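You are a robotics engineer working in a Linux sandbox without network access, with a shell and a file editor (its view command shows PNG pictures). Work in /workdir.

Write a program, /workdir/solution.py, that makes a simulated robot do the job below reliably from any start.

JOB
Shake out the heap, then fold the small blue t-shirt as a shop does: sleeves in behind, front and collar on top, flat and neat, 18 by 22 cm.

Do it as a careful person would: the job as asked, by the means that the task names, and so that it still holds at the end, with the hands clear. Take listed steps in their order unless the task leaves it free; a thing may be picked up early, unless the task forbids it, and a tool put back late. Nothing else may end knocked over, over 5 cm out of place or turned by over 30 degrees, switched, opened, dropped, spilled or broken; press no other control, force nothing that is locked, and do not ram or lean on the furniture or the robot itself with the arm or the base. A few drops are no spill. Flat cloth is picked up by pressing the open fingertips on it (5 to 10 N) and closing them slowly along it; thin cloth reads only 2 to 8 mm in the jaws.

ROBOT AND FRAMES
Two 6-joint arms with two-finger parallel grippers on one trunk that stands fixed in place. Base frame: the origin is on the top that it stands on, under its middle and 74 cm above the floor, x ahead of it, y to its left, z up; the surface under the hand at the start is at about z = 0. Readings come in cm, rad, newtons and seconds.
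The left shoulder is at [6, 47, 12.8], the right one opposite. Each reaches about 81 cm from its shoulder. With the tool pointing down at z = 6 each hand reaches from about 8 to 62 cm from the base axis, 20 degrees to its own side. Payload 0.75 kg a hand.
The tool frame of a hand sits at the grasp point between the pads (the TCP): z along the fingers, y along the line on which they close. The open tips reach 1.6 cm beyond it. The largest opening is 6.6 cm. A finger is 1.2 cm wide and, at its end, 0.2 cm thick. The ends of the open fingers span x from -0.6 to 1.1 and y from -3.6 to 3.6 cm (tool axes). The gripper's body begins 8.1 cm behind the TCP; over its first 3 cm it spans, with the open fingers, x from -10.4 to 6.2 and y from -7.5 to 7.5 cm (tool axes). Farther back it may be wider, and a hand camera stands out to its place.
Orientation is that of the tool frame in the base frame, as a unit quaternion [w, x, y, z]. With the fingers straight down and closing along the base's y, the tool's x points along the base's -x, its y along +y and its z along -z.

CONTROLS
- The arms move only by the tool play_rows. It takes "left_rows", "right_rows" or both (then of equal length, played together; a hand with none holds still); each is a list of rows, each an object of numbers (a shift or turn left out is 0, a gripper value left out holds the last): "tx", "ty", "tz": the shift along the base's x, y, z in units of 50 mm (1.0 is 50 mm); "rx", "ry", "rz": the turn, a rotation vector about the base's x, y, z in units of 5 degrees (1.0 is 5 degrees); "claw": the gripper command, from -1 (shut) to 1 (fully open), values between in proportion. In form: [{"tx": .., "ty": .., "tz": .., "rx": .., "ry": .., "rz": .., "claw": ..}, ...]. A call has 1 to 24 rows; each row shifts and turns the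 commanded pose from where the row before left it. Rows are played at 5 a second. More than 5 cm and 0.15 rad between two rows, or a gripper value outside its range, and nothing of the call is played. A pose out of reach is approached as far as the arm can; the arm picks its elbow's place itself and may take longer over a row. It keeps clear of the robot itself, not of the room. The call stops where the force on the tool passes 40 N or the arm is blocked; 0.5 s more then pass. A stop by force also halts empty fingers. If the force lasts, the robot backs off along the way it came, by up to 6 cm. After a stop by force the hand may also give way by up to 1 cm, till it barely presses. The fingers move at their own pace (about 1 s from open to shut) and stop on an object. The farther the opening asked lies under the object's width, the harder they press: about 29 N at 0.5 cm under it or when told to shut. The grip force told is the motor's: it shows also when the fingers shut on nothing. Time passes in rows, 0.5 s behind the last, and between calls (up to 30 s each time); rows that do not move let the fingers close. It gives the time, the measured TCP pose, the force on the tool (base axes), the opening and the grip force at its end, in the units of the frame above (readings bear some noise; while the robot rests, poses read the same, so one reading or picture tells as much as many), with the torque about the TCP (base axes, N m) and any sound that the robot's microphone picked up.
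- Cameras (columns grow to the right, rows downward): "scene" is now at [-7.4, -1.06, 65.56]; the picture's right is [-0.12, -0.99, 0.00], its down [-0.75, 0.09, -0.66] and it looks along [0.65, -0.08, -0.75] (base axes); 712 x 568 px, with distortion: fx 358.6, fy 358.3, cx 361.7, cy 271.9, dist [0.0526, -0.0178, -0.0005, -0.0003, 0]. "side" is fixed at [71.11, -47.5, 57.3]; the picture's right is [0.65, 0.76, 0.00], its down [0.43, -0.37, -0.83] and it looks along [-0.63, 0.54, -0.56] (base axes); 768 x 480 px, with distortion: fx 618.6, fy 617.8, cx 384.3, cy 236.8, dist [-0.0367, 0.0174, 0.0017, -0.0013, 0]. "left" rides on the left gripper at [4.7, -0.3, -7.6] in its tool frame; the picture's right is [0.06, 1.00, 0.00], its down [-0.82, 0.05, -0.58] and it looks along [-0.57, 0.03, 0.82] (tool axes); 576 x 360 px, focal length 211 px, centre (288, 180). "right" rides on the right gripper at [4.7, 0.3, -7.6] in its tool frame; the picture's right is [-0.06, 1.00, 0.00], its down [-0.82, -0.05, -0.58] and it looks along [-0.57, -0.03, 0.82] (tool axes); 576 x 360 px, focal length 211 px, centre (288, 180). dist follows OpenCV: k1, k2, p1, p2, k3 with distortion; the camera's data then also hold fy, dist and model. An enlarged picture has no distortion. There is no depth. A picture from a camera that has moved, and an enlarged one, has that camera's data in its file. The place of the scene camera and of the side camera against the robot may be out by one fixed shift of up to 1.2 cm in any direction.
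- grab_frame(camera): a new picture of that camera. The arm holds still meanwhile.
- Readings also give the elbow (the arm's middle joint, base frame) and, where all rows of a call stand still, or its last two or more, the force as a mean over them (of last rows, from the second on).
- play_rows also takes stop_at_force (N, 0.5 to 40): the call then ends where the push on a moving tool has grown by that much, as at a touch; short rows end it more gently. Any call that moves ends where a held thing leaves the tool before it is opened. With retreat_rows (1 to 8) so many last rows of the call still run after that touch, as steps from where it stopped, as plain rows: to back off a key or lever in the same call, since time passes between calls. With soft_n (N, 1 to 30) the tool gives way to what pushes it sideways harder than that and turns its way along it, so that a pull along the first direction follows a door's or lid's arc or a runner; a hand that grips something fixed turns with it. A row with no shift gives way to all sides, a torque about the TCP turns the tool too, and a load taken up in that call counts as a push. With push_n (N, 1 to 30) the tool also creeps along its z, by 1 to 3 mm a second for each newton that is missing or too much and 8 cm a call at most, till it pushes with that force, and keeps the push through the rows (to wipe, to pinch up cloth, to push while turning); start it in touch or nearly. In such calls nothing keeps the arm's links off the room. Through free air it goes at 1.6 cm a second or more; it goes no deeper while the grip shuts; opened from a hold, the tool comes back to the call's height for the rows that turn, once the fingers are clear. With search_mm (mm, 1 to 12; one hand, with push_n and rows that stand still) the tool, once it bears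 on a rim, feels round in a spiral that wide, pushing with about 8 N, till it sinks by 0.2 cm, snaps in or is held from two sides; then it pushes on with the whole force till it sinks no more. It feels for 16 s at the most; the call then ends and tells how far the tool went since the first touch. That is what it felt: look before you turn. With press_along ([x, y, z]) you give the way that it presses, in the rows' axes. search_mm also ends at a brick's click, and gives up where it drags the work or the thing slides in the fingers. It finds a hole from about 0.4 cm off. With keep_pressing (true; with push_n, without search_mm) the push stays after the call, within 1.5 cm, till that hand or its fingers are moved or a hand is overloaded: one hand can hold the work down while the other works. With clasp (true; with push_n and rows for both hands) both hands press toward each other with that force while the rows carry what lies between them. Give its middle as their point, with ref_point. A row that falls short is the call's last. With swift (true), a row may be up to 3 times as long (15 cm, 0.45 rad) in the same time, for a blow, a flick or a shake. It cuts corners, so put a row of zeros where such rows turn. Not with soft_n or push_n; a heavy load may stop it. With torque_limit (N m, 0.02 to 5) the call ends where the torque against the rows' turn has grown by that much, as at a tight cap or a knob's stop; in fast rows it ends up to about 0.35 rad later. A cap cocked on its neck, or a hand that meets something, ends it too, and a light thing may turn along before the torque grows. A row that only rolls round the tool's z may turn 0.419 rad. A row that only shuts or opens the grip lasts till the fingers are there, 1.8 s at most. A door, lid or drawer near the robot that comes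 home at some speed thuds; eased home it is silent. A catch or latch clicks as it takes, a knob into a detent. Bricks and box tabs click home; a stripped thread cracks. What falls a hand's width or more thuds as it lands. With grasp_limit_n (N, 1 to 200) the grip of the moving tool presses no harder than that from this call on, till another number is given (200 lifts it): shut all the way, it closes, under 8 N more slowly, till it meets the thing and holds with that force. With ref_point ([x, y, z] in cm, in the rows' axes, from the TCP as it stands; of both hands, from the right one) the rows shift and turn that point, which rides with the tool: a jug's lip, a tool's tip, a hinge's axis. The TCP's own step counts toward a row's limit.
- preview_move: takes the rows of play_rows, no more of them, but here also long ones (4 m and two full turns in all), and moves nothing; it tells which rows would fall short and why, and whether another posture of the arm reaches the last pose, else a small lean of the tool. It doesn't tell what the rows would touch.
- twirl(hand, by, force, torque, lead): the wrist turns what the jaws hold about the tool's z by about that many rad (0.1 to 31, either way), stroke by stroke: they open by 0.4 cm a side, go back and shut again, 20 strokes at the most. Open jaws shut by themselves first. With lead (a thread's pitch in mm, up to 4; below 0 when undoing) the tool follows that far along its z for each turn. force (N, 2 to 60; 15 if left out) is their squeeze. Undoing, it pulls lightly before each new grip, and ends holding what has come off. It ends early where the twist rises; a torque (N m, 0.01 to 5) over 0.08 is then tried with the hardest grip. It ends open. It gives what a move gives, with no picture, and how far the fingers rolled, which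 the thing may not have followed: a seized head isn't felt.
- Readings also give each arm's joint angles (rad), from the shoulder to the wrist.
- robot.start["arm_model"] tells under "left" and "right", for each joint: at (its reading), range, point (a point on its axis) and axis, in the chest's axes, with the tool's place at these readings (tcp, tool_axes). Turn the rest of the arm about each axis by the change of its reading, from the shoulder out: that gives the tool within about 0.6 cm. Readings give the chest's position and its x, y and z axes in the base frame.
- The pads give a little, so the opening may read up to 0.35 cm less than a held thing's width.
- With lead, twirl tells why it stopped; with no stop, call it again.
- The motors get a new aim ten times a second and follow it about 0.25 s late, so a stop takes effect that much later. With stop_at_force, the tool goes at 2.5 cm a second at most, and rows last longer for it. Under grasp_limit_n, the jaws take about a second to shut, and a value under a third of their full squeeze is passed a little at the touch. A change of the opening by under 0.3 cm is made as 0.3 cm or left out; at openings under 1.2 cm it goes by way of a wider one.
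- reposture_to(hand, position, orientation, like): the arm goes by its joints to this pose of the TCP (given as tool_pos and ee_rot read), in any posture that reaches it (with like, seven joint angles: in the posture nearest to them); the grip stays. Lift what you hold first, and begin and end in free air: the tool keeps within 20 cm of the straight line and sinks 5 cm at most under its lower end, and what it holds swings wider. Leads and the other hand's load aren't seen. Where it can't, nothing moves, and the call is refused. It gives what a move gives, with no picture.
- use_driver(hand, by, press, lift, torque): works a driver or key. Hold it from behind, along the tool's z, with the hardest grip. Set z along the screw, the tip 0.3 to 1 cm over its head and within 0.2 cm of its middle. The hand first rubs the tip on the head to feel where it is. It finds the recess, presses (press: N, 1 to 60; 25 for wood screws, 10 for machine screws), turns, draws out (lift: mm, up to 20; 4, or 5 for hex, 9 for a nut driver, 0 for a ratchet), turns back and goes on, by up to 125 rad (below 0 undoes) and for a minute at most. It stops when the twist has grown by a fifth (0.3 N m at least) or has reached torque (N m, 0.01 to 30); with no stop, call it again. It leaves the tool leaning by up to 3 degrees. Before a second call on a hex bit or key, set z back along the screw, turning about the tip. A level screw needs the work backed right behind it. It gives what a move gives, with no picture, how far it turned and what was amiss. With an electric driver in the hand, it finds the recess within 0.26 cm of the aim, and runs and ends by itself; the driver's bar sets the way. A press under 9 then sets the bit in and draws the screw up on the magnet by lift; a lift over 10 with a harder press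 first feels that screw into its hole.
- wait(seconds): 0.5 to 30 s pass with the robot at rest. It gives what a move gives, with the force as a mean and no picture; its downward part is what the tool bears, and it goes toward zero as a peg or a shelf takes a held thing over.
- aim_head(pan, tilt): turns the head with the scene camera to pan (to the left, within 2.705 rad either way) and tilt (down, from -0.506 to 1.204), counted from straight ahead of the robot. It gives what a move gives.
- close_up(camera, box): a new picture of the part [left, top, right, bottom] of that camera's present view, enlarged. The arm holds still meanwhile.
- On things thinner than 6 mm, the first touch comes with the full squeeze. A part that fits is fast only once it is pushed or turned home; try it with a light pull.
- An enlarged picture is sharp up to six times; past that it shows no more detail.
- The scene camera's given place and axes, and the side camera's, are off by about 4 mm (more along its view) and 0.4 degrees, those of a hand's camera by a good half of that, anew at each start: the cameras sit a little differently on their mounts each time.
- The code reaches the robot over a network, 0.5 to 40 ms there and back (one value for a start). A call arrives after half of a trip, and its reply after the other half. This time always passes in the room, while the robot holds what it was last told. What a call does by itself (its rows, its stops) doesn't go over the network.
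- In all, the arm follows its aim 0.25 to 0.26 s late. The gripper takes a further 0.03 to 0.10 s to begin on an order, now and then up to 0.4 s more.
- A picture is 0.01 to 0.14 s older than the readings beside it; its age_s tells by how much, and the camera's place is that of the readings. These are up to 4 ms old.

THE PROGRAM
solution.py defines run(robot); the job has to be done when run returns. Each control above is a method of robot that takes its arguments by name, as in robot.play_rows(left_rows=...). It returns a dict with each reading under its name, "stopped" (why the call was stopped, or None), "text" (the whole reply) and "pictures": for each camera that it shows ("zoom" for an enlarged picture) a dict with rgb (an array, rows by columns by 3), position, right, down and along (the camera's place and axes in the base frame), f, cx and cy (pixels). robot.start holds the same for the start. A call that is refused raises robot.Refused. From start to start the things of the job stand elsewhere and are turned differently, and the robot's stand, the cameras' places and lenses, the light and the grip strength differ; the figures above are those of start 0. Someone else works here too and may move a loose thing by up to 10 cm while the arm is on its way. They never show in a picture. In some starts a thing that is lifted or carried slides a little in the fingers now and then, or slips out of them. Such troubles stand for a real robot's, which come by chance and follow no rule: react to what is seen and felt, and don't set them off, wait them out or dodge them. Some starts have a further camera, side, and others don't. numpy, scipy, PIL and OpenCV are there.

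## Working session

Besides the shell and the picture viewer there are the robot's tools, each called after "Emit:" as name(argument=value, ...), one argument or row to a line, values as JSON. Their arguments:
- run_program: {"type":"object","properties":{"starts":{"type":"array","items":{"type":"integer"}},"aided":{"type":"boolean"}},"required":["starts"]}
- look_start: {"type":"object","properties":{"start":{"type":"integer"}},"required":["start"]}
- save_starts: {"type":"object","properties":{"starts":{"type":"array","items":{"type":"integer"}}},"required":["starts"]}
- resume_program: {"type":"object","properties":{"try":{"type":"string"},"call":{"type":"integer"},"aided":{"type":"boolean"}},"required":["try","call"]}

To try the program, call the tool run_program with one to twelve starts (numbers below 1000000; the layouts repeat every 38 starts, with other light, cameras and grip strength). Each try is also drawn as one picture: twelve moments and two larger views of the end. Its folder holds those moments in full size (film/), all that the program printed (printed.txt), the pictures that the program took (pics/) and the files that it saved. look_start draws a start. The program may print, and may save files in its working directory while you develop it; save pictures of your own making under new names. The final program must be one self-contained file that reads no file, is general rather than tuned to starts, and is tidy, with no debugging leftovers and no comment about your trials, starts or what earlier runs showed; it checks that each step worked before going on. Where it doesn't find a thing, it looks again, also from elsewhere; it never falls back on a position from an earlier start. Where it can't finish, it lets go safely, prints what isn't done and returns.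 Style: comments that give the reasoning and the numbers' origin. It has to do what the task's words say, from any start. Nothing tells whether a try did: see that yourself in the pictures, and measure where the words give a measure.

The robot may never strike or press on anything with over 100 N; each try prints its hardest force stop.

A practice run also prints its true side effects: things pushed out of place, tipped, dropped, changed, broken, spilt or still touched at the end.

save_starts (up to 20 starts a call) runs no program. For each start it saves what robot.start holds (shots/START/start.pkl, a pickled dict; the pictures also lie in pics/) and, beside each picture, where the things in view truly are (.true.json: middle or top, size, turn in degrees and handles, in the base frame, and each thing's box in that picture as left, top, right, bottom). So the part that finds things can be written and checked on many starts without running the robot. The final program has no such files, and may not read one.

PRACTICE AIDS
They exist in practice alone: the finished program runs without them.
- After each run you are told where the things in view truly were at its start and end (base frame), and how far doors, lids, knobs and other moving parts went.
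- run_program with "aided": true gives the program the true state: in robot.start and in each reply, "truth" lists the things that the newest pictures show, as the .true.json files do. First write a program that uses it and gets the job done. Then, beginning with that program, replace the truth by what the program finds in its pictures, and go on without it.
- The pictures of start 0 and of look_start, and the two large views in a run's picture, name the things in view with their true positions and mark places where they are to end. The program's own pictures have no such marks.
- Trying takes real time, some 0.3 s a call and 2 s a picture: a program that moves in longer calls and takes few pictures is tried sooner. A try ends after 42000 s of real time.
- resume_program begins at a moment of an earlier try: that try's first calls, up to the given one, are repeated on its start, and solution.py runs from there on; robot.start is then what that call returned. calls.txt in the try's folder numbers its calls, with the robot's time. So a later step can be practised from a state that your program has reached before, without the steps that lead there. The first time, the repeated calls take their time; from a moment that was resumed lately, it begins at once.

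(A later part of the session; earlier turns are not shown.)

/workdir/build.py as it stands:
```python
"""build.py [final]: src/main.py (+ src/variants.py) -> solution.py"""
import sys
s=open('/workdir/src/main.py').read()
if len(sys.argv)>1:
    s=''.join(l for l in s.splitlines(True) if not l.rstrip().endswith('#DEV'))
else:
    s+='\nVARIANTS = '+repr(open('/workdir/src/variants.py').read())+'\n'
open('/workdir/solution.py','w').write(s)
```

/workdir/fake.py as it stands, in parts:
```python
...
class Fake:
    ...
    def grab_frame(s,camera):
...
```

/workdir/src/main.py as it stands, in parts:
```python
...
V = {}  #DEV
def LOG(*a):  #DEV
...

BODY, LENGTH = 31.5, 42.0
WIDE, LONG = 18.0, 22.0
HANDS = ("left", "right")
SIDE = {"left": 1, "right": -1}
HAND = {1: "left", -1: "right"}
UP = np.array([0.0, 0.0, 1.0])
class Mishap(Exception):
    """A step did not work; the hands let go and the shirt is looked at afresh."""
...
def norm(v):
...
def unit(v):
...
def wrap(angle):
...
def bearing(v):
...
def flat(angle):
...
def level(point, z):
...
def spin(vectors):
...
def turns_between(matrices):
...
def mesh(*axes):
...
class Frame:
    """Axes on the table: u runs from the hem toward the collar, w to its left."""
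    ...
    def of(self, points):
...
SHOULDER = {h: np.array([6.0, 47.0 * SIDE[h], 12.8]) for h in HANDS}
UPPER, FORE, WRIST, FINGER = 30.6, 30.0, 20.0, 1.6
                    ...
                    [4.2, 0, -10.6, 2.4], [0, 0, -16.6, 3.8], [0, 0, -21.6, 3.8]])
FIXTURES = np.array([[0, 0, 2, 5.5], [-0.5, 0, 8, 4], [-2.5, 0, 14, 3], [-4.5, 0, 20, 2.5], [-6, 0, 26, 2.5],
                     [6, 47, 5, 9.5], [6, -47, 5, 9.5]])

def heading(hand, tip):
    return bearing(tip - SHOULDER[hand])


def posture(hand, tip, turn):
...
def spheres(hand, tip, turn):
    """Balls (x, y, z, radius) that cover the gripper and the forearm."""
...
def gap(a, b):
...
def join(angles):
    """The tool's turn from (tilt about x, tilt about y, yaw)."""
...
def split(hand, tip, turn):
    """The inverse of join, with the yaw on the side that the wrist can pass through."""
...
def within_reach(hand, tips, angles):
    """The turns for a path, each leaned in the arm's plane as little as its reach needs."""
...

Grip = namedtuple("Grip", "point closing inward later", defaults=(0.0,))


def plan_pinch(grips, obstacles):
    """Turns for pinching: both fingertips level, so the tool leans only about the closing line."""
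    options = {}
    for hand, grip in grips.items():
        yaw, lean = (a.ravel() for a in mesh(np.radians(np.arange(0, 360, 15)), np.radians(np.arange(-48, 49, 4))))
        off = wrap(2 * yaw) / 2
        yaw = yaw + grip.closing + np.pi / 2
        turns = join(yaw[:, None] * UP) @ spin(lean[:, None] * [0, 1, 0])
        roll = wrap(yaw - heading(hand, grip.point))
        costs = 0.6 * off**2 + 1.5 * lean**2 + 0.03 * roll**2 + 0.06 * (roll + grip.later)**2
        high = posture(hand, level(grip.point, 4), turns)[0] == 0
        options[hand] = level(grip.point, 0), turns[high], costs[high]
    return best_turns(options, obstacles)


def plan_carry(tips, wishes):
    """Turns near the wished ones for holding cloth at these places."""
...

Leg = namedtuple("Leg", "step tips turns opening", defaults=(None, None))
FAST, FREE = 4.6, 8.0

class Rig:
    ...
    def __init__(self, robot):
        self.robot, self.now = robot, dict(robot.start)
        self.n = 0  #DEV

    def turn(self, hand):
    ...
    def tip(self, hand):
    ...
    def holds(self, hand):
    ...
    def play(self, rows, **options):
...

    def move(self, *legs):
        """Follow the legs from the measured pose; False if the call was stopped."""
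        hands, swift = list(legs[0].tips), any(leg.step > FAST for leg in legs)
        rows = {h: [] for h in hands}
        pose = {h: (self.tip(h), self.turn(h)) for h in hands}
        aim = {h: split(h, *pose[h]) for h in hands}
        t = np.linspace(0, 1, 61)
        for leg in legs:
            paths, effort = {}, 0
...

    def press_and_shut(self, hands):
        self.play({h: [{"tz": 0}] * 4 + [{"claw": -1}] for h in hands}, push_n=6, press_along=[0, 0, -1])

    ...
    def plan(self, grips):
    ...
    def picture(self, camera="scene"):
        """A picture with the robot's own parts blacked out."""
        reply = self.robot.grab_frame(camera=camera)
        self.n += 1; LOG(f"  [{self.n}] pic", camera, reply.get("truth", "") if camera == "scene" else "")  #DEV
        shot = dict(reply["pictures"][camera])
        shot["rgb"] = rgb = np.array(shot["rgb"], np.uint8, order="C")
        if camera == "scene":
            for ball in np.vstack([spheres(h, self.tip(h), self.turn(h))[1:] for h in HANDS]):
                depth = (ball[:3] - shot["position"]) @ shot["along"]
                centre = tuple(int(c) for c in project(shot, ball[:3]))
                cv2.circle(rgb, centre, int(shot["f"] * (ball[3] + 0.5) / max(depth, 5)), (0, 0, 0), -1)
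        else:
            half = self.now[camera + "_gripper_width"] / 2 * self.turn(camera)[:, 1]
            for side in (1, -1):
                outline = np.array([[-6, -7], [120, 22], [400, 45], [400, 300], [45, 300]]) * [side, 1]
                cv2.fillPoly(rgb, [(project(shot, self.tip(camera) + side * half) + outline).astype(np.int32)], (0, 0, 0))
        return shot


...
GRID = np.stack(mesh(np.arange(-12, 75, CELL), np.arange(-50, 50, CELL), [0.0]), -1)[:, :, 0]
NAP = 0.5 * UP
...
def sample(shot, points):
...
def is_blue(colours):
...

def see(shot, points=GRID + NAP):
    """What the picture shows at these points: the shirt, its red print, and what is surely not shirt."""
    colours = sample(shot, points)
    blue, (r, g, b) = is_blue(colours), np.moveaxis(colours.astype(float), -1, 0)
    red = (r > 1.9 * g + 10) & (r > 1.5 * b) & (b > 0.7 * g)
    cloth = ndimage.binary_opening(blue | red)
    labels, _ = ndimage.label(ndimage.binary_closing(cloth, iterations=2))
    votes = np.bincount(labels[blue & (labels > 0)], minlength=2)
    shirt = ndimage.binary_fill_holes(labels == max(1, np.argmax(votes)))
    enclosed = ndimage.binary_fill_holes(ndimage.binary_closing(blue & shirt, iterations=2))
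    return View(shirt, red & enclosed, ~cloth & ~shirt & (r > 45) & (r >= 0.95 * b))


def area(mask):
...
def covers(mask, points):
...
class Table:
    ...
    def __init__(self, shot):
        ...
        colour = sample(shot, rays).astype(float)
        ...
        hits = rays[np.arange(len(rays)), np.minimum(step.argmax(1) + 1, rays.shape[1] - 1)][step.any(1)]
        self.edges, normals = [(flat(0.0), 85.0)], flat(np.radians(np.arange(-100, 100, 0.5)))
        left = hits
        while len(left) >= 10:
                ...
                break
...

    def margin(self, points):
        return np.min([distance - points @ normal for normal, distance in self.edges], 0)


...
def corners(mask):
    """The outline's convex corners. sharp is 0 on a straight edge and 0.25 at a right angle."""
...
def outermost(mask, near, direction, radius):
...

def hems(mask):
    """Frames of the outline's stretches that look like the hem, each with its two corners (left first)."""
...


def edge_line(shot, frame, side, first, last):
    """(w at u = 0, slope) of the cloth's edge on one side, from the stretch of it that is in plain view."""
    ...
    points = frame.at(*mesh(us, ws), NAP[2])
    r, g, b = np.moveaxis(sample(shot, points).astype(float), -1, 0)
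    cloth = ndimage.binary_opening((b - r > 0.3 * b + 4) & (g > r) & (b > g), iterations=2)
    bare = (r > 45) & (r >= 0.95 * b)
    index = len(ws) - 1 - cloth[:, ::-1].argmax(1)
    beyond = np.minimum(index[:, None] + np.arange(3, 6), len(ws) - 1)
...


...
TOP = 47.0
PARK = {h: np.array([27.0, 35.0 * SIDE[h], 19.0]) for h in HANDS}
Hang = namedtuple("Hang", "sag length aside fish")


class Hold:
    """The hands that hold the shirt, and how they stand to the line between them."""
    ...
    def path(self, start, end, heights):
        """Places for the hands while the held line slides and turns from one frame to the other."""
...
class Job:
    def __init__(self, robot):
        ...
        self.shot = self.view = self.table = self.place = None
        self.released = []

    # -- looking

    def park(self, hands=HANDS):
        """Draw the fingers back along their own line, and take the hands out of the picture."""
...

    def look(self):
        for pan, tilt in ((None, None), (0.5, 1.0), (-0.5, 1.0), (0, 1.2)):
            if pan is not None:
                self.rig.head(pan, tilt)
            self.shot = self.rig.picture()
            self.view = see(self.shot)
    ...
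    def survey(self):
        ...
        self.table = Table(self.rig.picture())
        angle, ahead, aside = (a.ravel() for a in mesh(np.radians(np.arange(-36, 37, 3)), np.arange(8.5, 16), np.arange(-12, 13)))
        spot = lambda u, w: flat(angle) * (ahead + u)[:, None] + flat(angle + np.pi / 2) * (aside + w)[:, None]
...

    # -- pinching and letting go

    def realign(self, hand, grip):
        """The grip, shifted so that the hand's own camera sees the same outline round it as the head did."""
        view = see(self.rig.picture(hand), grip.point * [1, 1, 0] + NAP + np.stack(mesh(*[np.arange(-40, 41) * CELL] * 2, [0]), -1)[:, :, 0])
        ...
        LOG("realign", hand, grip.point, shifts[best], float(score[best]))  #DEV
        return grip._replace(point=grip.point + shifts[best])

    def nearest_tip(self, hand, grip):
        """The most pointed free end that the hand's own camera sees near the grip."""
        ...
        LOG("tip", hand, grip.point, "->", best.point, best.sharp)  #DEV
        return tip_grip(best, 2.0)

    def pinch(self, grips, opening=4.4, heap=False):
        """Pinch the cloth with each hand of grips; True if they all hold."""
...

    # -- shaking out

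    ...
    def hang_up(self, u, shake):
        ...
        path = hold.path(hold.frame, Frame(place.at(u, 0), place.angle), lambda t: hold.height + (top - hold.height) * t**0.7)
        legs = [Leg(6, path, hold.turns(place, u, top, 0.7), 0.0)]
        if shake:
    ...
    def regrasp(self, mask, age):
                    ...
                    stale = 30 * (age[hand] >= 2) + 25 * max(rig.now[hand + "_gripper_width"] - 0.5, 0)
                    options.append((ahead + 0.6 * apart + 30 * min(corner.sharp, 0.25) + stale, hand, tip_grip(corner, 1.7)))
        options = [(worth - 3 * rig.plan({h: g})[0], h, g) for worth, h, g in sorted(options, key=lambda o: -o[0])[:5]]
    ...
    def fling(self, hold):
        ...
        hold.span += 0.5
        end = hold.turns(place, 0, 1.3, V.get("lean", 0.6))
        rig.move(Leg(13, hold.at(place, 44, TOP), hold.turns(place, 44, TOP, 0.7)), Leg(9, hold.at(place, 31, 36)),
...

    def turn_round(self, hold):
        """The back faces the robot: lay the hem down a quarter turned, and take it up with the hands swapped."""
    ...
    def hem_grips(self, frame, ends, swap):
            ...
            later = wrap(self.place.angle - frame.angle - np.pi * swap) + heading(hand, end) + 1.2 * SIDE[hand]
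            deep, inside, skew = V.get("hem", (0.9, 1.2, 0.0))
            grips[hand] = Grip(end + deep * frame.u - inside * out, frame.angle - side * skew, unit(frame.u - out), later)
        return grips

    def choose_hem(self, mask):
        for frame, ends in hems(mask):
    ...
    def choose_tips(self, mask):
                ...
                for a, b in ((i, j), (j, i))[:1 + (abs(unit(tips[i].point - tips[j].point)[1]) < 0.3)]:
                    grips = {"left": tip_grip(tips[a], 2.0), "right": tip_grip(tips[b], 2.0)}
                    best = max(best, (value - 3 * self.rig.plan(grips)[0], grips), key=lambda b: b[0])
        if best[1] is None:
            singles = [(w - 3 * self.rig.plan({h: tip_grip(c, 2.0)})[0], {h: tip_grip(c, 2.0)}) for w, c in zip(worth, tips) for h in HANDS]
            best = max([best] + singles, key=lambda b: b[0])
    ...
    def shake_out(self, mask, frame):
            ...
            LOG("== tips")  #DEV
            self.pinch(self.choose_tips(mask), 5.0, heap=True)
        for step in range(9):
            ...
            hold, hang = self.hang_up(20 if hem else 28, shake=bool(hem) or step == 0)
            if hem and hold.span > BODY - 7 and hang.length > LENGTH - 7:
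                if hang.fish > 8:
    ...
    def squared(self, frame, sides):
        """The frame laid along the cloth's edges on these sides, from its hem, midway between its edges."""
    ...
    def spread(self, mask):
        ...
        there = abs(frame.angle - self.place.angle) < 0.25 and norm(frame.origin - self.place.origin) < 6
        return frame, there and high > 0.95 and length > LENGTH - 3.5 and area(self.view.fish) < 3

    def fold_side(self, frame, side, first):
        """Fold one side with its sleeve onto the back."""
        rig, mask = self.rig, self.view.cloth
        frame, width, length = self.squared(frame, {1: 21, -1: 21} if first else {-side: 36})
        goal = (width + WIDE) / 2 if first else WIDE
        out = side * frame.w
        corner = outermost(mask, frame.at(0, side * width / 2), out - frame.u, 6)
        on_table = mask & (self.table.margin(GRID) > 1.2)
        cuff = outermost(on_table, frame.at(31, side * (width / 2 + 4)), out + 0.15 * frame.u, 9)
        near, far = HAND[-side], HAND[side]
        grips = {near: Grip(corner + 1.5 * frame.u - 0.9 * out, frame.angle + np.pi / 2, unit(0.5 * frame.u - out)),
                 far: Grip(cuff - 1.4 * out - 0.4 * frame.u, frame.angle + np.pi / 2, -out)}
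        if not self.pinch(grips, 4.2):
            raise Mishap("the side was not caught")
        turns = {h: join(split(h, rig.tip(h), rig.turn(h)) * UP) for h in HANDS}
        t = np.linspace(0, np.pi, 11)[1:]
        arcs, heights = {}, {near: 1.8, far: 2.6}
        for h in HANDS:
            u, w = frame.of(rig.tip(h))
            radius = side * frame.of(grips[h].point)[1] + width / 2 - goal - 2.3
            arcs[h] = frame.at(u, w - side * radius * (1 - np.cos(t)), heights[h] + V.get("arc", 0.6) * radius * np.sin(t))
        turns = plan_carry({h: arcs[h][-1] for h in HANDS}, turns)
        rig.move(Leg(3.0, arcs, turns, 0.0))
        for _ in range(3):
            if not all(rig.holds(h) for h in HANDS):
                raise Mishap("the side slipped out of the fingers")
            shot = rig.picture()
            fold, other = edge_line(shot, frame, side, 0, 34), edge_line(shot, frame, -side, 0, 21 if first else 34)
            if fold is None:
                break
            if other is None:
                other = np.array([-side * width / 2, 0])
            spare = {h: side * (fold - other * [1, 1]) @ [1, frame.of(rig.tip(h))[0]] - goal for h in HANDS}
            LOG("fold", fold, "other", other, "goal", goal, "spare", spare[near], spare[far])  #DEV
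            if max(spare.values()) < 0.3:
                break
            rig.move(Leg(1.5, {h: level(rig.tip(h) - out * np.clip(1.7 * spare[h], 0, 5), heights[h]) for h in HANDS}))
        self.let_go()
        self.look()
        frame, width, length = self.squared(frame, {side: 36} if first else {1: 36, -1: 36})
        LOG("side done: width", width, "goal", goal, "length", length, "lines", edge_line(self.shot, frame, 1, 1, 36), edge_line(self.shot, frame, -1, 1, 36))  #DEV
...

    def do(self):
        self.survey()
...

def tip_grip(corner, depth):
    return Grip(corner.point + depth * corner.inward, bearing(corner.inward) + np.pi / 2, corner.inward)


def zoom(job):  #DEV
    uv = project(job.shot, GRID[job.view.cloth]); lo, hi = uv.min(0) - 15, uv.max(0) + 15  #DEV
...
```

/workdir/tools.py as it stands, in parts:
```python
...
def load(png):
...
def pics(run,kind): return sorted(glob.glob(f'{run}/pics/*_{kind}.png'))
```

```bash
cd /workdir && cat > /tmp/edit1.py <<'E'
import re
s=open('/workdir/src/main.py').read()
def rep(a,b,n=1):
    global s
    assert s.count(a)>=1,a
    s=s.replace(a,b) if n==0 else s.replace(a,b,n)
def between(a,b,new):
    global s
    i=s.index(a); j=s.index(b,i); s=s[:i]+new+s[j:]
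rep("BODY, LENGTH = 31.5, 42.0","BODY, LENGTH = 31.5, 43.5")
between("FIXTURES = ","\n\n\ndef heading",'''FIXTURES = np.array([[0, 0, 2, 5.5], [-0.8, 0, 8, 3.7], [-2, 0, 14, 3], [-3.3, 0, 20, 2.6], [-4.6, 0, 26, 2.6],
                     [-6, 0, 32, 2.6], [6, 47, 5, 9.5], [6, -47, 5, 9.5]])''')
between("Grip = namedtuple","def plan_pinch",'''Grip = namedtuple("Grip", "point closing inward opening finger later")


def tip_grip(corner, depth, opening):
    """The fingers stand astride a pointed end."""
    return Grip(corner.point + depth * corner.inward, bearing(corner.inward) + np.pi / 2, corner.inward, opening, np.zeros(3), 0.0)


def edge_grip(edge, across, depth, inward, later=0.0):
    """One fingertip lands on the cloth, depth inside its edge, the other on the table beyond it."""
    opening = depth + 1.2
    return Grip(edge + (depth - opening / 2) * across, bearing(across), unit(inward), opening, opening / 2 * across, later)


''')
rep('''        self.robot, self.now = robot, dict(robot.start)
''','''        self.robot, self.now, self.bias = robot, dict(robot.start), np.zeros(3)
''')
between("    def move(self, *legs):","    def press_and_shut",'''    def apart(self, tips, angles):
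        """The turns along a stretch, whose places are bent aside where the arms would come too near each other."""
        still = {h: (self.tip(h), self.turn(h)) for h in HANDS}
        inner = np.minimum(6 - abs(np.linspace(-6, 6, SAMPLES)), 1)
        for tries in range(4, -1, -1):
            turns = {h: within_reach(h, tips[h], angles[h]) for h in tips}
            left, right = ((tips[h], turns[h]) if h in tips else still[h] for h in HANDS)
            room = gap(spheres("left", *left), spheres("right", *right)) + np.zeros(SAMPLES)
            lack = np.maximum(np.minimum(3.0, min(room[0], room[-1]) + 2 * inner) - room, 0)
            if lack.max() < 0.3 or not tries:
                return turns
            push = ndimage.gaussian_filter1d(ndimage.maximum_filter1d(lack, 15), 3) * inner / len(tips)
            away = push[:, None] * unit((left[0] - right[0]) * [1, 1, 0])
            tips.update({h: tips[h] + SIDE[h] * away for h in tips})

    def move(self, *legs):
        """Follow the legs from the measured pose; False if the call was stopped."""
        hands, swift = list(legs[0].tips), any(leg.step > FAST for leg in legs)
        rows = {h: [] for h in hands}
        pose = {h: (self.tip(h), self.turn(h)) for h in hands}
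        aim = {h: split(h, *pose[h]) for h in hands}
        t = np.linspace(0, 1, SAMPLES)
        for leg in legs:
            tips, angles, paths, effort = {}, {}, {}, 0
            for h in hands:
                marks = np.vstack([pose[h][0], leg.tips[h]])
                tips[h] = np.stack([np.interp(t, np.linspace(0, 1, len(marks)), m) for m in marks.T], -1)
                start, aim[h] = aim[h], split(h, tips[h][-1], leg.turns[h]) if leg.turns else aim[h]
                angles[h] = start + t[:, None] * (aim[h] - start)
            for h, turns in self.apart(tips, angles).items():
                turns[0] = pose[h][1]
                paths[h], pose[h] = (tips[h] - FINGER * turns[..., 2], turns), (tips[h][-1], turns[-1])
                effort = np.maximum(effort, np.maximum(norm(np.diff(tips[h], axis=0)) / leg.step,
                                                       norm(turns_between(turns)) / (0.03 * max(leg.step, FAST))))
            effort = np.r_[0, np.cumsum(effort + 1e-6)]
            stops = np.interp(np.linspace(0, effort[-1], int(effort[-1] + 0.9) + 1), effort, np.arange(SAMPLES))
            stops = np.unique(np.r_[np.round(stops), SAMPLES - 1].astype(int))
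            moves = {h: np.c_[np.diff(p[stops], axis=0), turns_between(r[stops])] for h, (p, r) in paths.items()}
            parts = np.max([np.maximum(norm(m[:, :3]) / 4.99, norm(m[:, 3:]) / 0.149) for m in moves.values()], 0)
            parts = np.maximum(np.ceil(parts / (3 if swift else 1)), 1).astype(int)
            for h, m in moves.items():
                for step in np.repeat(m / parts[:, None], parts, 0):
                    row = dict(zip(("tx", "ty", "tz", "rx", "ry", "rz"), (np.r_[step[:3], np.degrees(step[3:])] / 5).tolist()))
                    rows[h].append({**row, "claw": leg.openings[h] / 3.3 - 1} if leg.openings else row)
        LOG("  to", *[pose[h][0] for h in hands])  #DEV
        return self.play(rows, swift=swift)

    def open(self, hands, opening):
        self.play({h: [{"claw": opening / 3.3 - 1}] for h in hands})

''')
rep('''"step tips turns opening", defaults=(None, None))
FAST, FREE = 4.6, 8.0''','''"step tips turns openings", defaults=(None, None))
FAST, FREE, SAMPLES = 4.6, 8.0, 61''')
rep('''        if camera == "scene":
            for ball''','''        if camera == "scene":
            shot["position"] = self.bias + shot["position"]
            for ball''')
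rep('''    enclosed = ndimage.binary_fill_holes(ndimage.binary_closing(blue & shirt, iterations=2))
''','''    disc = cv2.getStructuringElement(cv2.MORPH_ELLIPSE, (21, 21))
    enclosed = ndimage.binary_fill_holes(cv2.morphologyEx((blue & shirt).astype(np.uint8), cv2.MORPH_CLOSE, disc))
''')
rep('''        self.edges, normals = [(flat(0.0), 85.0)], ''','''        self.bias = np.zeros(3)
        self.edges, normals = [(flat(0.0), 85.0)], ''')
rep("distance - points @ normal for","distance - (points - self.bias) @ normal for")
between("def hems(mask):","def edge_line",'''def misfit(mask, start, end):
    """How badly the line from start to end fits the outline, with the cloth on its left (0: well, 2: not at all)."""
    along = start + np.linspace(0.15, 0.95, 25)[:, None, None] * (end - start)
    aside = np.array([1.0, 1.6, 2.2])[:, None] * np.cross(UP, unit(end - start))
    return 1 - covers(mask, along + aside).mean() + covers(mask, along - aside).mean()


def hems(mask):
    """Frames of the outline's stretches that look like the hem, each with its two corners (left first)."""
    found = []
    tips = [c.point for c in corners(mask) if c.sharp > 0.1]
    for left in tips:
        for right in tips:
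            span = norm(left - right)
            if not BODY - 7 < span < BODY + 2:
                continue
            frame = Frame((left + right) / 2, wrap(bearing(left - right) - np.pi / 2))
            seams = 11 * flat(frame.angle + np.radians(np.arange(-21, 22, 3)))
            flaws = (misfit(mask, left, right) + min(misfit(mask, left + seam, left) for seam in seams)
                     + min(misfit(mask, right, right + seam) for seam in seams))
            if flaws < (0.2 if abs(frame.u[0]) > 0.5 else 0.05):
                found.append((flaws + 0.02 * abs(span - BODY), frame, (left, right)))
    return [f[1:] for f in sorted(found, key=lambda f: f[0])]


''')
rep('''    r, g, b = np.moveaxis(sample(shot, points).astype(float), -1, 0)
    cloth = ndimage.binary_opening((b - r > 0.3 * b + 4) & (g > r) & (b > g), iterations=2)
    bare = (r > 45) & (r >= 0.95 * b)
''','''    colours = sample(shot, points)
    cloth, bare = ndimage.binary_opening(is_blue(colours), iterations=2), is_bare(colours)
''')
rep('''def see(shot, points''','''def is_bare(colours):
    return (colours[..., 0] > 45) & (colours[..., 0] >= 0.95 * colours[..., 2])


def see(shot, points''')
rep("~cloth & ~shirt & (r > 45) & (r >= 0.95 * b))","~cloth & ~shirt & is_bare(colours))")
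rep('''        self.released = []
''','''        self.released, self.errors = [], []
''')
between("    def park(self","    def look",'''    def park(self, hands=HANDS, onward=None):
        """Draw the fingers back along their own line, and take the hands out of the picture."""
        rig = self.rig
        for _ in range(2):
            first = [Leg(1.5, {h: rig.tip(h) + onward.get(h, 0) for h in hands})] if onward else []
            back = {h: (first[0].tips[h] if onward else rig.tip(h)) - 4 * rig.turn(h)[:, 2] for h in hands}
            if rig.move(*first, Leg(2.0, back), Leg(FAST, {h: level(back[h], max(back[h][2], 10)) for h in hands}),
                        Leg(FREE, {h: PARK[h] for h in hands}, {h: join(heading(h, PARK[h]) * UP) for h in hands})):
                break
            onward = None

''')
rep('''    def look(self):
''','''    def look(self):
        if self.errors:
            self.rig.bias = self.table.bias = np.median(self.errors, 0)
            self.choose_place()
''')
between('''        angle, ahead, aside = (a.ravel()''',"    # -- pinching",'''        self.choose_place()
        LOG("table", [(round(float(np.degrees(bearing(n))), 1), round(float(d), 1)) for n, d in self.table.edges])  #DEV

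    def choose_place(self):
        angle, ahead, aside = (a.ravel() for a in mesh(np.radians(np.arange(-15, 16, 3)), np.arange(10.5, 16, 0.5), np.arange(-12, 13)))
        spot = lambda u, w: flat(angle) * (ahead + u)[:, None] + flat(angle + np.pi / 2) * (aside + w)[:, None]
        cost = 0.6 * np.maximum(13 - ahead, 0)**2 + 20 * angle**2
        for side in (1, -1):
            cost += 20 * np.maximum(10.5 - spot(0, side * BODY / 2)[:, 0], 0)
            for u, w, hand in ((1.5, 15, -1), (32, 23, 1), (32, -4, 1), (40, 7.5, 1)):
                cost += np.maximum(norm((spot(u, side * w) - SHOULDER[HAND[side * hand]])[:, :2]) - 59, 0)**2 / 20
            for u, w in ((32, 23), (40, 9)):
                cost += np.maximum(1.5 - self.table.margin(spot(u, side * w)), 0)**2
        best = np.argmin(cost)
        self.place = Frame(spot(0, 0)[best], angle[best])
        LOG("place", self.place.origin, np.degrees(self.place.angle), cost[best], "bias", self.rig.bias)  #DEV

''')
rep('''        return grip._replace(point=grip.point + shifts[best])
''','''        if score[best] > 0.8:
            self.errors.append(self.rig.bias + shifts[best])
        return shifts[best]
''')
rep('''"""The grip, shifted so that the hand's own camera sees the same outline round it as the head did."""''','''"""The shift after which the hand's own camera sees the same outline round the grip as the head did."""''')
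rep("return tip_grip(best, 2.0)","return tip_grip(best, 2.0, grip.opening)")
between("    def pinch(self","    # -- shaking out",'''    def pinch(self, grips, heap=False):
        """Pinch the cloth with each hand of grips; what each holds, or None if one stays empty."""
        rig, hover = self.rig, 8.0 if heap else 4.0
        cost, turns = rig.plan(grips)
        LOG("pinch", {h: np.round(g.point[:2], 1).tolist() for h, g in grips.items()}, "cost", cost)  #DEV
        if turns is None:
            raise Mishap("the cloth is out of reach")
        LOG("  turns", {h: np.degrees(split(h, grips[h].point, turns[h])).round().tolist() for h in grips})  #DEV
        fingers = {h: turns[h][:, 1] * np.copysign(norm(g.finger), g.finger @ turns[h][:, 1]) for h, g in grips.items()}
        spots = {h: g.point + g.finger - fingers[h] for h, g in grips.items()}
        openings, shifts = {h: g.opening for h, g in grips.items()}, dict.fromkeys(grips, np.zeros(3))
        at = lambda hands, z: {h: level(spots[h] + shifts[h], z) for h in hands}
        rise = [Leg(2.5, {h: rig.tip(h) + 7 * UP - 2 * rig.turn(h)[:, 2] for h in grips})] * any(rig.tip(h)[2] < 12 for h in grips)
        rig.move(*rise, Leg(FREE, at(grips, hover + 6), turns, openings), Leg(3.0, at(grips, hover)))
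        if any(norm(rig.tip(h) - level(spots[h], hover)) > 4 for h in grips):
            raise Mishap("a hand did not get to the cloth")
        near = np.any([norm(GRID - g.point) < 12 for g in grips.values()], 0)
        if area(near & is_blue(sample(rig.picture(), GRID + NAP)) & ndimage.binary_erosion(self.view.bare, iterations=7)) > 8:
            raise Mishap("the shirt was moved")
        first = []
        if heap:
            better = {h: self.nearest_tip(h, grips[h]) for h in grips}
            if rig.plan(better)[1]:
                grips, turns, spots = better, rig.plan(better)[1], {h: g.point for h, g in better.items()}
                first = [Leg(FREE, at(grips, hover), turns)]
        else:
            shifts = {h: self.realign(h, grips[h]) for h in grips}
        empty = list(grips)
        for _ in range(3):
            rig.move(*first, Leg(2.5, at(empty, 2.6), turns), Leg(1.0, at(empty, 0.7)))
            for h in empty: rig.picture(h)  #DEV
            rig.press_and_shut(empty)
            empty, first = [h for h in empty if not rig.holds(h)], []
            if not empty:
                return {h: Held(rig.tip(h) + fingers[h] - shifts[h], shifts[h] + rig.tip(h)[2] * UP) for h in grips}
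            LOG("EMPTY", empty)  #DEV
            for h in empty:
                spots[h], openings[h] = spots[h] + 0.7 * grips[h].inward, openings[h] + 0.6
                fingers[h] = fingers[h] + 0.3 * unit(fingers[h])
            rig.move(Leg(2.5, {h: rig.tip(h) + 3 * UP for h in empty}, None, openings))
        return None

    def let_go(self, onward=None):
        self.released = [level(self.rig.tip(h), 0) for h in HANDS]
        closed = [h for h in HANDS if self.rig.now[h + "_gripper_width"] < 1.5]
        if closed:
            self.rig.open(closed, 2.0 if onward else 3.0)
        if any(norm(self.rig.tip(h) - PARK[h]) > 4 for h in HANDS):
            self.park(HANDS, onward)

''')
rep('''Hang = namedtuple("Hang", "sag length aside fish")
''','''Hang = namedtuple("Hang", "sag length aside fish")
Held = namedtuple("Held", "point offset")
SHUT = dict.fromkeys(HANDS, 0.0)
''')
rep("hold.turns(place, u, top, 0.7), 0.0)]","hold.turns(place, u, top, 0.7), SHUT)]")
rep("tip_grip(corner, 1.7)","tip_grip(corner, 1.7, 4.4)")
rep("tips[a], 2.0)","tips[a], 2.0, 5.0)"); rep("tips[b], 2.0)","tips[b], 2.0, 5.0)"); rep("tip_grip(c, 2.0)","tip_grip(c, 2.0, 5.0)",0)
rep("self.pinch(self.choose_tips(mask), 5.0, heap=True)","self.pinch(self.choose_tips(mask), heap=True)")
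between("        end = hold.turns(place, 0, 1.3","    def turn_round",'''        end = hold.turns(place, 2, 1.3, V.get("lean", 0.6))
        rig.move(Leg(13, hold.at(place, 45, TOP), hold.turns(place, 45, TOP, 0.7)), Leg(9, hold.at(place, 33, 36)),
                 Leg(6, hold.at(place, 13, 12.5), end), Leg(4, hold.at(place, 2, 1.3)))
        rig.picture()  #DEV
        for h in HANDS: rig.picture(h)  #DEV
        self.let_go(dict.fromkeys(HANDS, -3 * place.u) if V.get("sweep") else None)

''')
between('''            deep, inside, skew = V.get("hem"''',"        return grips\n\n    def choose_hem",'''            grips[hand] = edge_grip(end - 1.2 * out, frame.u, V.get("hem", 2.2), frame.u - 0.5 * out, later)
''')
rep("hang.length > LENGTH - 7","hang.length > LENGTH - 8.5")
rep("return frame, there and high > 0.95 and length > LENGTH - 3.5 and","return frame, there and high > 0.95 and length > LENGTH - 3.5 and min(sleeves) > BODY / 2 + 2 and")
between("    def fold_side","    def do(self)",'''    def fold_side(self, frame, side, first):
        """Fold one side with its sleeve onto the back."""
        rig, mask = self.rig, self.view.cloth
        O = V.get("sides", [{}, {}])[side < 0]  #DEV
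        frame, width, length = self.squared(frame, {1: 21, -1: 21} if first else {-side: 36})
        other = edge_line(self.shot, frame, -side, 1, 21 if first else 36)
        out, near, far = side * frame.w, HAND[-side], HAND[side]
        wide = np.array([WIDE - 1.4, 0.055])
        goal = side * other + (wide / 2 + [width / 2, 0] if first else wide)
        if first:
            goal = wide / 2
        else:
            goal[1] = np.clip(goal[1], 0, 0.06)
        seam = edge_line(self.shot, frame, side, 1, 12)
        corner = outermost(mask, frame.at(0, side * width / 2), out - frame.u, 6)
        on_table = mask & (self.table.margin(GRID) > 0.3)
        cuff = outermost(on_table, frame.at(32, side * (width / 2 + 4)), out + 0.15 * frame.u, 9)
        for up in (1.5, 2.5, 3.5, 4.5):
            u = frame.of(corner)[0] + up
            edge = corner + up * frame.u if seam is None else frame.at(u, seam @ [1, u])
            grips = {near: edge_grip(edge, -out, O.get("d", 2.0), 0.3 * frame.u - out),
                     far: edge_grip(cuff - 0.5 * frame.u, -out, O.get("d", 2.0) + 0.7, -out)}
            if rig.plan(grips)[1]:
                break
        held = self.pinch(grips)
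        if not held:
            raise Mishap("the side was not caught")
        t = np.linspace(0, np.pi, 11)[1:]
        arcs, wishes = {}, {}
        for h, height, onward in ((near, O.get("z", 1.8), 0.0), (far, 2.4, 0.9)):
            u, w = frame.of(held[h].point)
            end = frame.at(u + onward, side * (2 * goal @ [1, u] - side * w + 0.9), height) + held[h].offset
            span = end - rig.tip(h)
            arcs[h] = rig.tip(h) + span * (1 - np.cos(t))[:, None] / 2 + 0.38 * norm(span) * np.sin(t)[:, None] * UP
            wishes[h] = spin(side * O.get("lean", 0.5) * (h == near) * frame.u) @ join(split(h, rig.tip(h), rig.turn(h)) * UP)
        ends = {h: arcs[h][-1] for h in HANDS}
        rig.move(Leg(3.0, {h: arcs[h][:-1] for h in HANDS}, plan_carry(ends, wishes), SHUT))
        if not all(rig.holds(h) for h in HANDS):
            raise Mishap("the side slipped out of the fingers")
        for _ in range(2):
            fold = edge_line(rig.picture(), frame, side, 24, 38)
            spare = 0 if fold is None else (side * fold - goal) @ [1, 31]
            LOG("fold", fold, "goal", goal, "spare", spare)  #DEV
            ends[far] = level(rig.tip(far) - out * np.clip(1.8 * spare, 0, 6), ends[far][2])
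            rig.move(Leg(1.5, ends))
            if spare < 1:
                break
        rig.picture(near)  #DEV
        self.let_go({near: -3 * out} if O.get("sweep") else None)
        self.look()
        frame, width, length = self.squared(frame, {side: 36} if first else {1: 36, -1: 36})
        LOG("side done: width", width, "length", length, "lines", edge_line(self.shot, frame, 1, 1, 36), edge_line(self.shot, frame, -1, 1, 36))  #DEV
        return frame

    def fold_across(self, frame):
        """Carry the shoulders over onto the hem, which turns the front and the collar up."""
        rig, mask = self.rig, self.view.cloth
        frame, width, length = self.squared(frame, {1: 36, -1: 36})
        grips = {}
        for h in HANDS:
            out = SIDE[h] * frame.w
            corner = outermost(mask, frame.at(length - 3, SIDE[h] * width / 2), frame.u + 1.4 * out, 7) - 1.2 * out
            corner -= max(-self.table.margin(corner), 0) * frame.u
            grips[h] = edge_grip(corner, -frame.u, V.get("deep", 3.4), -frame.u - 0.5 * out)
        held = self.pinch(grips)
        if not held:
            raise Mishap("the shoulders were not caught")
        pull = np.clip(13.0 - frame.origin @ frame.u, 0, 6)
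        line = np.mean([frame.of(held[h].point)[0] for h in HANDS])
        travel = 2 * (LONG + 2.9 - (length - line))
        t = np.linspace(0, np.pi, 13)[1:]
        starts, arcs = {}, {}
        for h in HANDS:
            u, w = frame.of(held[h].point)
            starts[h] = rig.tip(h) + pull * frame.u + 1.5 * UP
            span = frame.at(u - travel + pull, w + 0.6 * SIDE[h], V.get("drop", 2.0)) + held[h].offset - starts[h]
            arcs[h] = starts[h] + span * (1 - np.cos(t))[:, None] / 2 + V.get("over", 0.7) * travel / 2 * np.sin(t)[:, None] * UP
        LOG("across: length", length, "line", line, "travel", travel, "pull", pull, "hem", frame.origin)  #DEV
        wishes = {h: spin(-V.get("endlean", 0.5) * frame.w) @ rig.turn(h) for h in HANDS}
        rig.move(Leg(2.0, starts, None, SHUT), Leg(3.5, arcs, plan_carry({h: arcs[h][-1] for h in HANDS}, wishes)))
        rig.picture()  #DEV
        if not all(rig.holds(h) for h in HANDS):
            raise Mishap("a shoulder slipped out of the fingers")
        self.let_go()
        return frame

    def neat(self, frame):
        self.look()
        view = see(self.shot, GRID + 1.5 * UP)
        points = GRID[view.cloth]
        sizes = [np.ptp(np.percentile(Frame(frame.origin, frame.angle + a).of(points), [0.5, 99.5], axis=1), axis=0) / 0.99
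                 for a in np.radians(np.arange(-20, 21, 2))]
        length, width = min(sizes, key=np.prod)
        LOG("RESULT", width, length, "fill", area(view.cloth) / width / length, "fish", area(view.fish), "post", norm(points).min())  #DEV
        if "side" in self.rig.robot.start["pictures"]: self.rig.robot.grab_frame(camera="side")  #DEV
        return True

''')
rep('''        goal = side * other + (wide / 2 + [width / 2, 0] if first else wide)
        if first:
            goal = wide / 2
        else:
            goal[1] = np.clip(goal[1], 0, 0.06)
''','''        goal = wide / 2 if first else wide + side * other
''')
between("def tip_grip(corner, depth):\n    return Grip(corner.point + depth * corner.inward, bearing(corner.inward) + np.pi / 2, corner.inward)","def zoom(job)","")
open('/workdir/src/main.py','w').write(s)
E
python3 /tmp/edit1.py && cat > src/variants.py <<'E'
rng = np.random.default_rng(int(np.asarray(robot.start["pictures"]["scene"]["rgb"], np.int64).sum()) % 100000)
pick = lambda *a, rng=rng: a[int(rng.integers(len(a)))]
V.update(lean=pick(0.5, 0.8), hem=pick(1.8, 2.3), sweep=pick(0, 1),
         sides=[dict(d=pick(1.6, 2.2), lean=pick(0.15, 0.65), sweep=pick(0, 1)), dict(d=pick(1.6, 2.2), lean=pick(0.15, 0.65), sweep=pick(0, 1))],
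         deep=pick(2.8, 3.8), over=pick(0.55, 0.8), endlean=pick(0.25, 0.7), tmax=120, rounds=7)
LOG("V", V)
E
python3 build.py && P=runs/010_start119/pics; python3 fake.py $P/088_scene.png $P/106_scene.png $P/121_scene.png $P/138_scene.png $P/153_scene.png -- $P/101_scene.png; grep -v '^  [\[t]' /tmp/log.txt | cut -c1-200; ls $P | grep scene.png | tr '\n' ' '
```

```text
V {'lean': 0.25, 'arc': 0.7, 'hem': (0.5, 0.5, 0.78), 'over': 0.85, 'diag': 0.8, 'endlean': 0.7, 'tmax': 115, 'rounds': 6}
table [(np.float64(0.0), 85.0), (np.float64(44.5), np.float64(45.6)), (np.float64(-45.5), np.float64(70.3))] place [10.75, -4.44, 0.0] 3.0 7.6
look area 1043.48 fish 0.0
spread? [14.76, -6.2, 0.0] 6.68 width 31.91 length 30.57 low 1.0 high 0.61 sleeves [25.29, 24.7]
== hem
pinch {'right': [46.1, -18.0], 'left': [43.0, 11.5]} cost 0.02
realign right [46.05, -17.96, 0.0] [-0.2, 0.2, 0.0] 0.94
realign left [42.96, 11.45, 0.0] [-0.2, 0.4, 0.0] 0.94
hang span 29.77 sag 1.0 length 48.4 aside 2.64 fish 0.0
TURN
look area 928.92 fish 21.32
== hem
pinch {'right': [40.9, 8.1], 'left': [10.9, 7.9]} cost 0.86
realign right [40.9, 8.1, 0.0] [-0.4, 0.8, 0.0] 0.94
realign left [10.9, 7.9, 0.0] [-0.8, 0.6, 0.0] 0.94
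hang span 30.4 sag -1.6 length 47.4 aside -5.7 fish 39.24
look area 1360.36 fish 0.0
spread? [12.14, -5.05, 0.0] 2.98 width 31.64 length 41.77 low 1.0 high 1.0 sleeves [22.25, 23.99]
== fold
pinch {'right': [13.1, 8.4], 'left': [38.5, 17.2]} cost 0.21
realign right [13.14, 8.38, 0.0] [-0.4, 0.4, 0.0] 0.92
realign left [38.47, 17.18, 0.0] [-0.6, 0.6, 0.0] 0.94
fold [17.91, 0.09] other [-16.28, 0.03] goal 24.82 spare 9.46 11.17
fold [15.91, -0.01] other [-16.22, 0.01] goal 24.82 spare 7.28 6.77
fold [15.95, -0.01] other [-16.26, 0.03] goal 24.82 spare 7.34 6.45
look area 1360.36 fish 0.0
side done: width 31.66 goal 24.82 length 42.04 lines [16.04, 0.0] [-13.41, -0.31]
pinch {'left': [16.0, -20.3], 'right': [43.6, -26.1]} cost 1.16
realign left [15.99, -20.33, 0.0] [-0.4, 0.2, 0.0] 0.92
realign right [43.64, -26.06, 0.0] [-0.2, 0.2, 0.0] 0.94
fold [-15.49, -0.03] other [15.61, 0.11] goal 18.0 spare 13.36 17.28
fold [-15.5, -0.03] other [13.26, 0.11] goal 18.0 spare 11.01 14.87
fold [-13.78, -0.36] other [15.27, -0.0] goal 18.0 spare 11.67 21.24
   !! strain 0.27 arms 5.5 post 6.0 table -0.6
   !! strain 0.27 arms 6.1 post 8.7 table -0.6
   !! strain 0.15 arms 5.5 post 9.0 table 0.4
look area 1360.36 fish 0.0
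side done: width 31.95 goal 18.0 length 42.16 lines [14.31, 0.16] [-14.25, -0.16]
pinch {'left': [44.6, 11.4], 'right': [43.0, -25.6]} cost 0.0
realign left [44.6, 11.44, 0.0] [0.0, 0.2, 0.0] 0.94
realign right [43.01, -25.57, 0.0] [-0.2, 0.0, 0.0] 0.94
look area 1360.36 fish 0.0
RESULT 39.54 40.14 fill 0.83 fish 0.0
000_scene.png 003_scene.png 004_scene.png 009_scene.png 012_scene.png 023_scene.png 025_scene.png 027_scene.png 032_scene.png 040_scene.png 042_scene.png 044_scene.png 049_scene.png 057_scene.png 059_scene.png 063_scene.png 071_scene.png 073_scene.png 077_scene.png 085_scene.png 087_scene.png 091_scene.png 101_scene.png 103_scene.png 106_scene.png 109_scene.png 118_scene.png 121_scene.png 124_scene.png 133_scene.png 135_scene.png 138_scene.png 141_scene.png 150_scene.png 153_scene.png Traceback (most recent call last):
  File "/workdir/fake.py", line 53, in <module>
    a=sys.argv[1:]; i=a.index('--') ; f=Fake(a[:i],a[i+1:]); os.chdir('/tmp')
                                        ~~~~^^^^^^^^^^^^^^^
  File "/workdir/fake.py", line 13, in __init__
    s.worlds=[load(w) for w in worlds]; s.k=0; s.carried=s.high=False; s.hang=[load(h) for h in hang]; s.nh=0
              ~~~~^^^
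  File "/workdir/tools.py", line 6, in load
    c=json.load(open(png[:-4]+'.json')); c['rgb']=np.array(Image.open(png).convert('RGB')); return c
                ~~~~^^^^^^^^^^^^^^^^^^
FileNotFoundError: [Errno 2] No such file or directory: 'runs/010_start119/pics/088_scene.json'
```

```bash
cd /workdir && P=runs/010_start119/pics; python3 fake.py $P/087_scene.png $P/106_scene.png $P/121_scene.png $P/138_scene.png $P/153_scene.png -- $P/101_scene.png; grep -v '^  [\[t]' /tmp/log.txt | cut -c1-200; grep '^  t' /tmp/log.txt | tail -24
```

```text
V {'lean': 0.5, 'hem': 2.3, 'sweep': 1, 'sides': [{'d': 2.2, 'lean': 0.65, 'sweep': 1}, {'d': 1.6, 'lean': 0.15, 'sweep': 0}], 'deep': 2.8, 'over': 0.8, 'endlean': 0.7, 'tmax': 120, 'rounds': 7}
place [11.69, -3.39, 0.0] 3.0 6.88 bias [0.0, 0.0, 0.0]
table [(0.0, 85.0), (44.0, 45.9), (-45.5, 54.4)]
look area 808.68 fish 0.0
spread? [12.38, -4.37, 0.0] 4.12 width 32.09 length 23.75 low 1.0 high 0.19 sleeves [25.22, 26.66]
== hem
pinch {'right': [36.2, -17.2], 'left': [34.3, 11.2]} cost 0.05
realign right [36.17, -17.24, 0.0] [-0.4, 0.4, 0.0] 0.94
realign left [34.33, 11.17, 0.0] [-0.2, 0.4, 0.0] 0.94
hang span 28.45 sag 2.6 length 44.4 aside -3.1 fish 35.92
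   !! strain 0.00 arms 6.6 post -0.9 table 4.3
place [11.69, -3.39, 0.0] 3.0 6.78 bias [-0.3, 0.4, 0.0]
look area 1489.12 fish 0.0
spread? [9.2, -3.43, 0.0] 2.53 width 32.0 length 43.7 low 1.0 high 1.0 sleeves [25.19, 24.49]
== fold
pinch {'right': [10.1, 12.2], 'left': [40.7, 22.1]} cost 0.28
realign right [10.08, 12.2, 0.0] [-0.4, 0.0, 0.0] 0.94
realign left [40.74, 22.13, 0.0] [0.0, 0.4, 0.0] 0.94
fold [17.39, 0.19] goal [8.3, 0.03] spare 14.04
fold [18.55, 0.14] goal [8.3, 0.03] spare 13.72
place [11.69, -3.39, 0.0] 3.0 6.84 bias [-0.35, 0.4, 0.0]
look area 1097.8 fish 0.0
side done: width 24.42 length 43.31 lines [12.03, 0.01] [-10.52, -0.19]
pinch {'left': [10.9, -17.4], 'right': [42.3, -25.1]} cost 0.81
realign left [10.88, -17.45, 0.0] [-0.4, -0.2, 0.0] 0.94
realign right [42.27, -25.08, 0.0] [-0.2, 0.0, 0.0] 0.94
fold [-14.95, -0.14] goal [4.57, 0.05] spare 13.26
fold [-16.58, -0.06] goal [4.57, 0.05] spare 12.31
place [11.69, -3.39, 0.0] 3.0 7.0 bias [-0.48, 0.4, 0.0]
look area 713.84 fish 0.0
side done: width 17.4 length 41.99 lines [8.61, -0.0] [-8.72, 0.0]
pinch {'left': [47.8, 5.2], 'right': [47.4, -10.4]} cost 0.43
realign left [47.8, 5.2, 0.0] [0.0, 0.0, 0.0] 0.94
realign right [47.4, -10.4, 0.0] [0.0, 0.0, 0.0] 0.94
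across: length 41.99 line 37.59 travel 41.01 pull 4.99 hem [8.01, -2.25, 0.0]
place [11.69, -3.39, 0.0] 3.0 7.0 bias [-0.48, 0.4, 0.0]
look area 414.0 fish 4.4
RESULT 20.63 20.73 fill 0.94 fish 4.36 post 7.6
Traceback (most recent call last):
  File "/workdir/solution.py", line 997, in run
    job.do()
    ~~~~~~^^
  File "/workdir/solution.py", line 981, in do
    if self.neat(self.fold_across(frame)):
       ~~~~~~~~~^^^^^^^^^^^^^^^^^^^^^^^^^
  File "/workdir/solution.py", line 960, in neat
    if "side" in self.rig.robot.start["pictures"]: self.rig.robot.grab_frame(camera="side")  #DEV
                                                   ~~~~~~~~~~~~~~~~~~~~~~~~~^^^^^^^^^^^^^^^
  File "/workdir/fake.py", line 46, in grab_frame
    tip,R=s.pose(camera); g=1 if camera=='left' else -1
          ~~~~~~^^^^^^^^
  File "/workdir/fake.py", line 15, in pose
    R=Rot.from_quat(np.roll(s.r[h+'_ee_rot'],-1)).as_matrix(); return np.array(s.r[h+'_tool_pos'])+1.6*R[:,2],R
                            ~~~^^^^^^^^^^^^^
KeyError: 'side_ee_rot'

  to [36.17, -17.24, 4.0] [34.33, 11.17, 4.0]
  to [35.77, -16.84, 0.7] [34.13, 11.57, 0.7]
  to [30.92, 11.86, 47.0] [32.41, -16.55, 47.0]
  to [12.93, 11.17, 1.3] [14.45, -17.74, 1.3]
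  to [27.0, 35.0, 19.0] [27.0, -35.0, 19.0]
  turns {'right': [4.0, -11.0, 18.0], 'left': [0.0, -0.0, 3.0]}
  to [9.65, 12.12, 4.0] [40.74, 22.13, 4.0]
  to [9.25, 12.12, 0.7] [40.74, 22.53, 0.7]
  to [42.79, -3.67, 6.22] [10.19, 0.62, 3.86]
  to [43.05, -9.67, 3.1] [10.21, 0.34, 2.5]
  to [43.32, -15.66, 3.1] [10.21, 0.34, 2.5]
  to [27.0, 35.0, 19.0] [27.0, -35.0, 19.0]
  turns {'left': [-21.0, 19.0, -132.0], 'right': [0.0, -0.0, 3.0]}
  to [11.85, -16.98, 4.0] [42.27, -25.08, 4.0]
  to [11.45, -17.18, 0.7] [42.07, -25.08, 0.7]
  to [9.89, -6.11, 3.82] [41.53, 1.35, 6.24]
  to [9.85, -5.83, 2.5] [41.21, 7.34, 3.1]
  to [9.85, -5.83, 2.5] [40.88, 13.34, 3.1]
  to [27.0, 35.0, 19.0] [27.0, -35.0, 19.0]
  turns {'left': [-16.0, 0.0, -90.0], 'right': [19.0, -5.0, 75.0]}
  to [47.8, 5.2, 4.0] [47.33, -10.92, 4.0]
  to [47.8, 5.2, 0.7] [47.33, -10.92, 0.7]
  to [9.78, 5.85, 2.7] [9.38, -10.95, 2.7]
  to [27.0, 35.0, 19.0] [27.0, -35.0, 19.0]
```

```bash
cd /workdir && cat > /tmp/c.py <<'E'
import sys; sys.path.insert(0,'/workdir'); sys.path.insert(0,'/workdir/src')
from tools import *; import main as m
for s in (114,115,119,125,128,129,141):
    c=load(pics(f'runs/010_start{s}','scene')[-1]); col=m.sample(c,m.GRID+1.5*m.UP).astype(float); v=m.see(c,m.GRID+1.5*m.UP)
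    r,g,b=np.moveaxis(col,-1,0); near=(m.norm(m.GRID-m.GRID[v.cloth].mean(0))<13)
    red=near&(r-g>0.35*r)&(b>0.8*g)
    print(s,m.area(v.fish).round(1),m.area(red).round(1),np.median(col[red],0),'table',np.median(col[near&v.bare],0),'ratio pct',np.percentile((r/g)[red],[10,50,90]).round(2))
E
python3 /tmp/c.py
```

```text
114 23.9 31.0 [179.  65.  71.] table [154. 126.  98.] ratio pct [1.73 2.69 3.41]
115 3.1 29.7 [229. 104. 110.] table [210. 182. 157.] ratio pct [1.7  2.23 2.81]
119 4.3 40.0 [183.  68.  73.] table [156. 128. 107.] ratio pct [1.77 2.7  3.56]
125 31.3 39.0 [186.  67.  72.] table [163. 140. 114.] ratio pct [1.77 2.81 3.18]
128 26.6 34.0 [181.  68.  74.] table [150. 133. 107.] ratio pct [1.76 2.66 3.05]
129 1.3 31.4 [230.5 108.  108. ] table [181. 140. 120.] ratio pct [1.66 2.13 3.04]
141 32.8 41.0 [166.  53.  55.] table [158. 126.  96.] ratio pct [1.79 3.05 3.95]/tmp/c.py:7: RuntimeWarning: divide by zero encountered in divide
  print(s,m.area(v.fish).round(1),m.area(red).round(1),np.median(col[red],0),'table',np.median(col[near&v.bare],0),'ratio pct',np.percentile((r/g)[red],[10,50,90]).round(2))
/tmp/c.py:7: RuntimeWarning: invalid value encountered in divide
  print(s,m.area(v.fish).round(1),m.area(red).round(1),np.median(col[red],0),'table',np.median(col[near&v.bare],0),'ratio pct',np.percentile((r/g)[red],[10,50,90]).round(2))
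```

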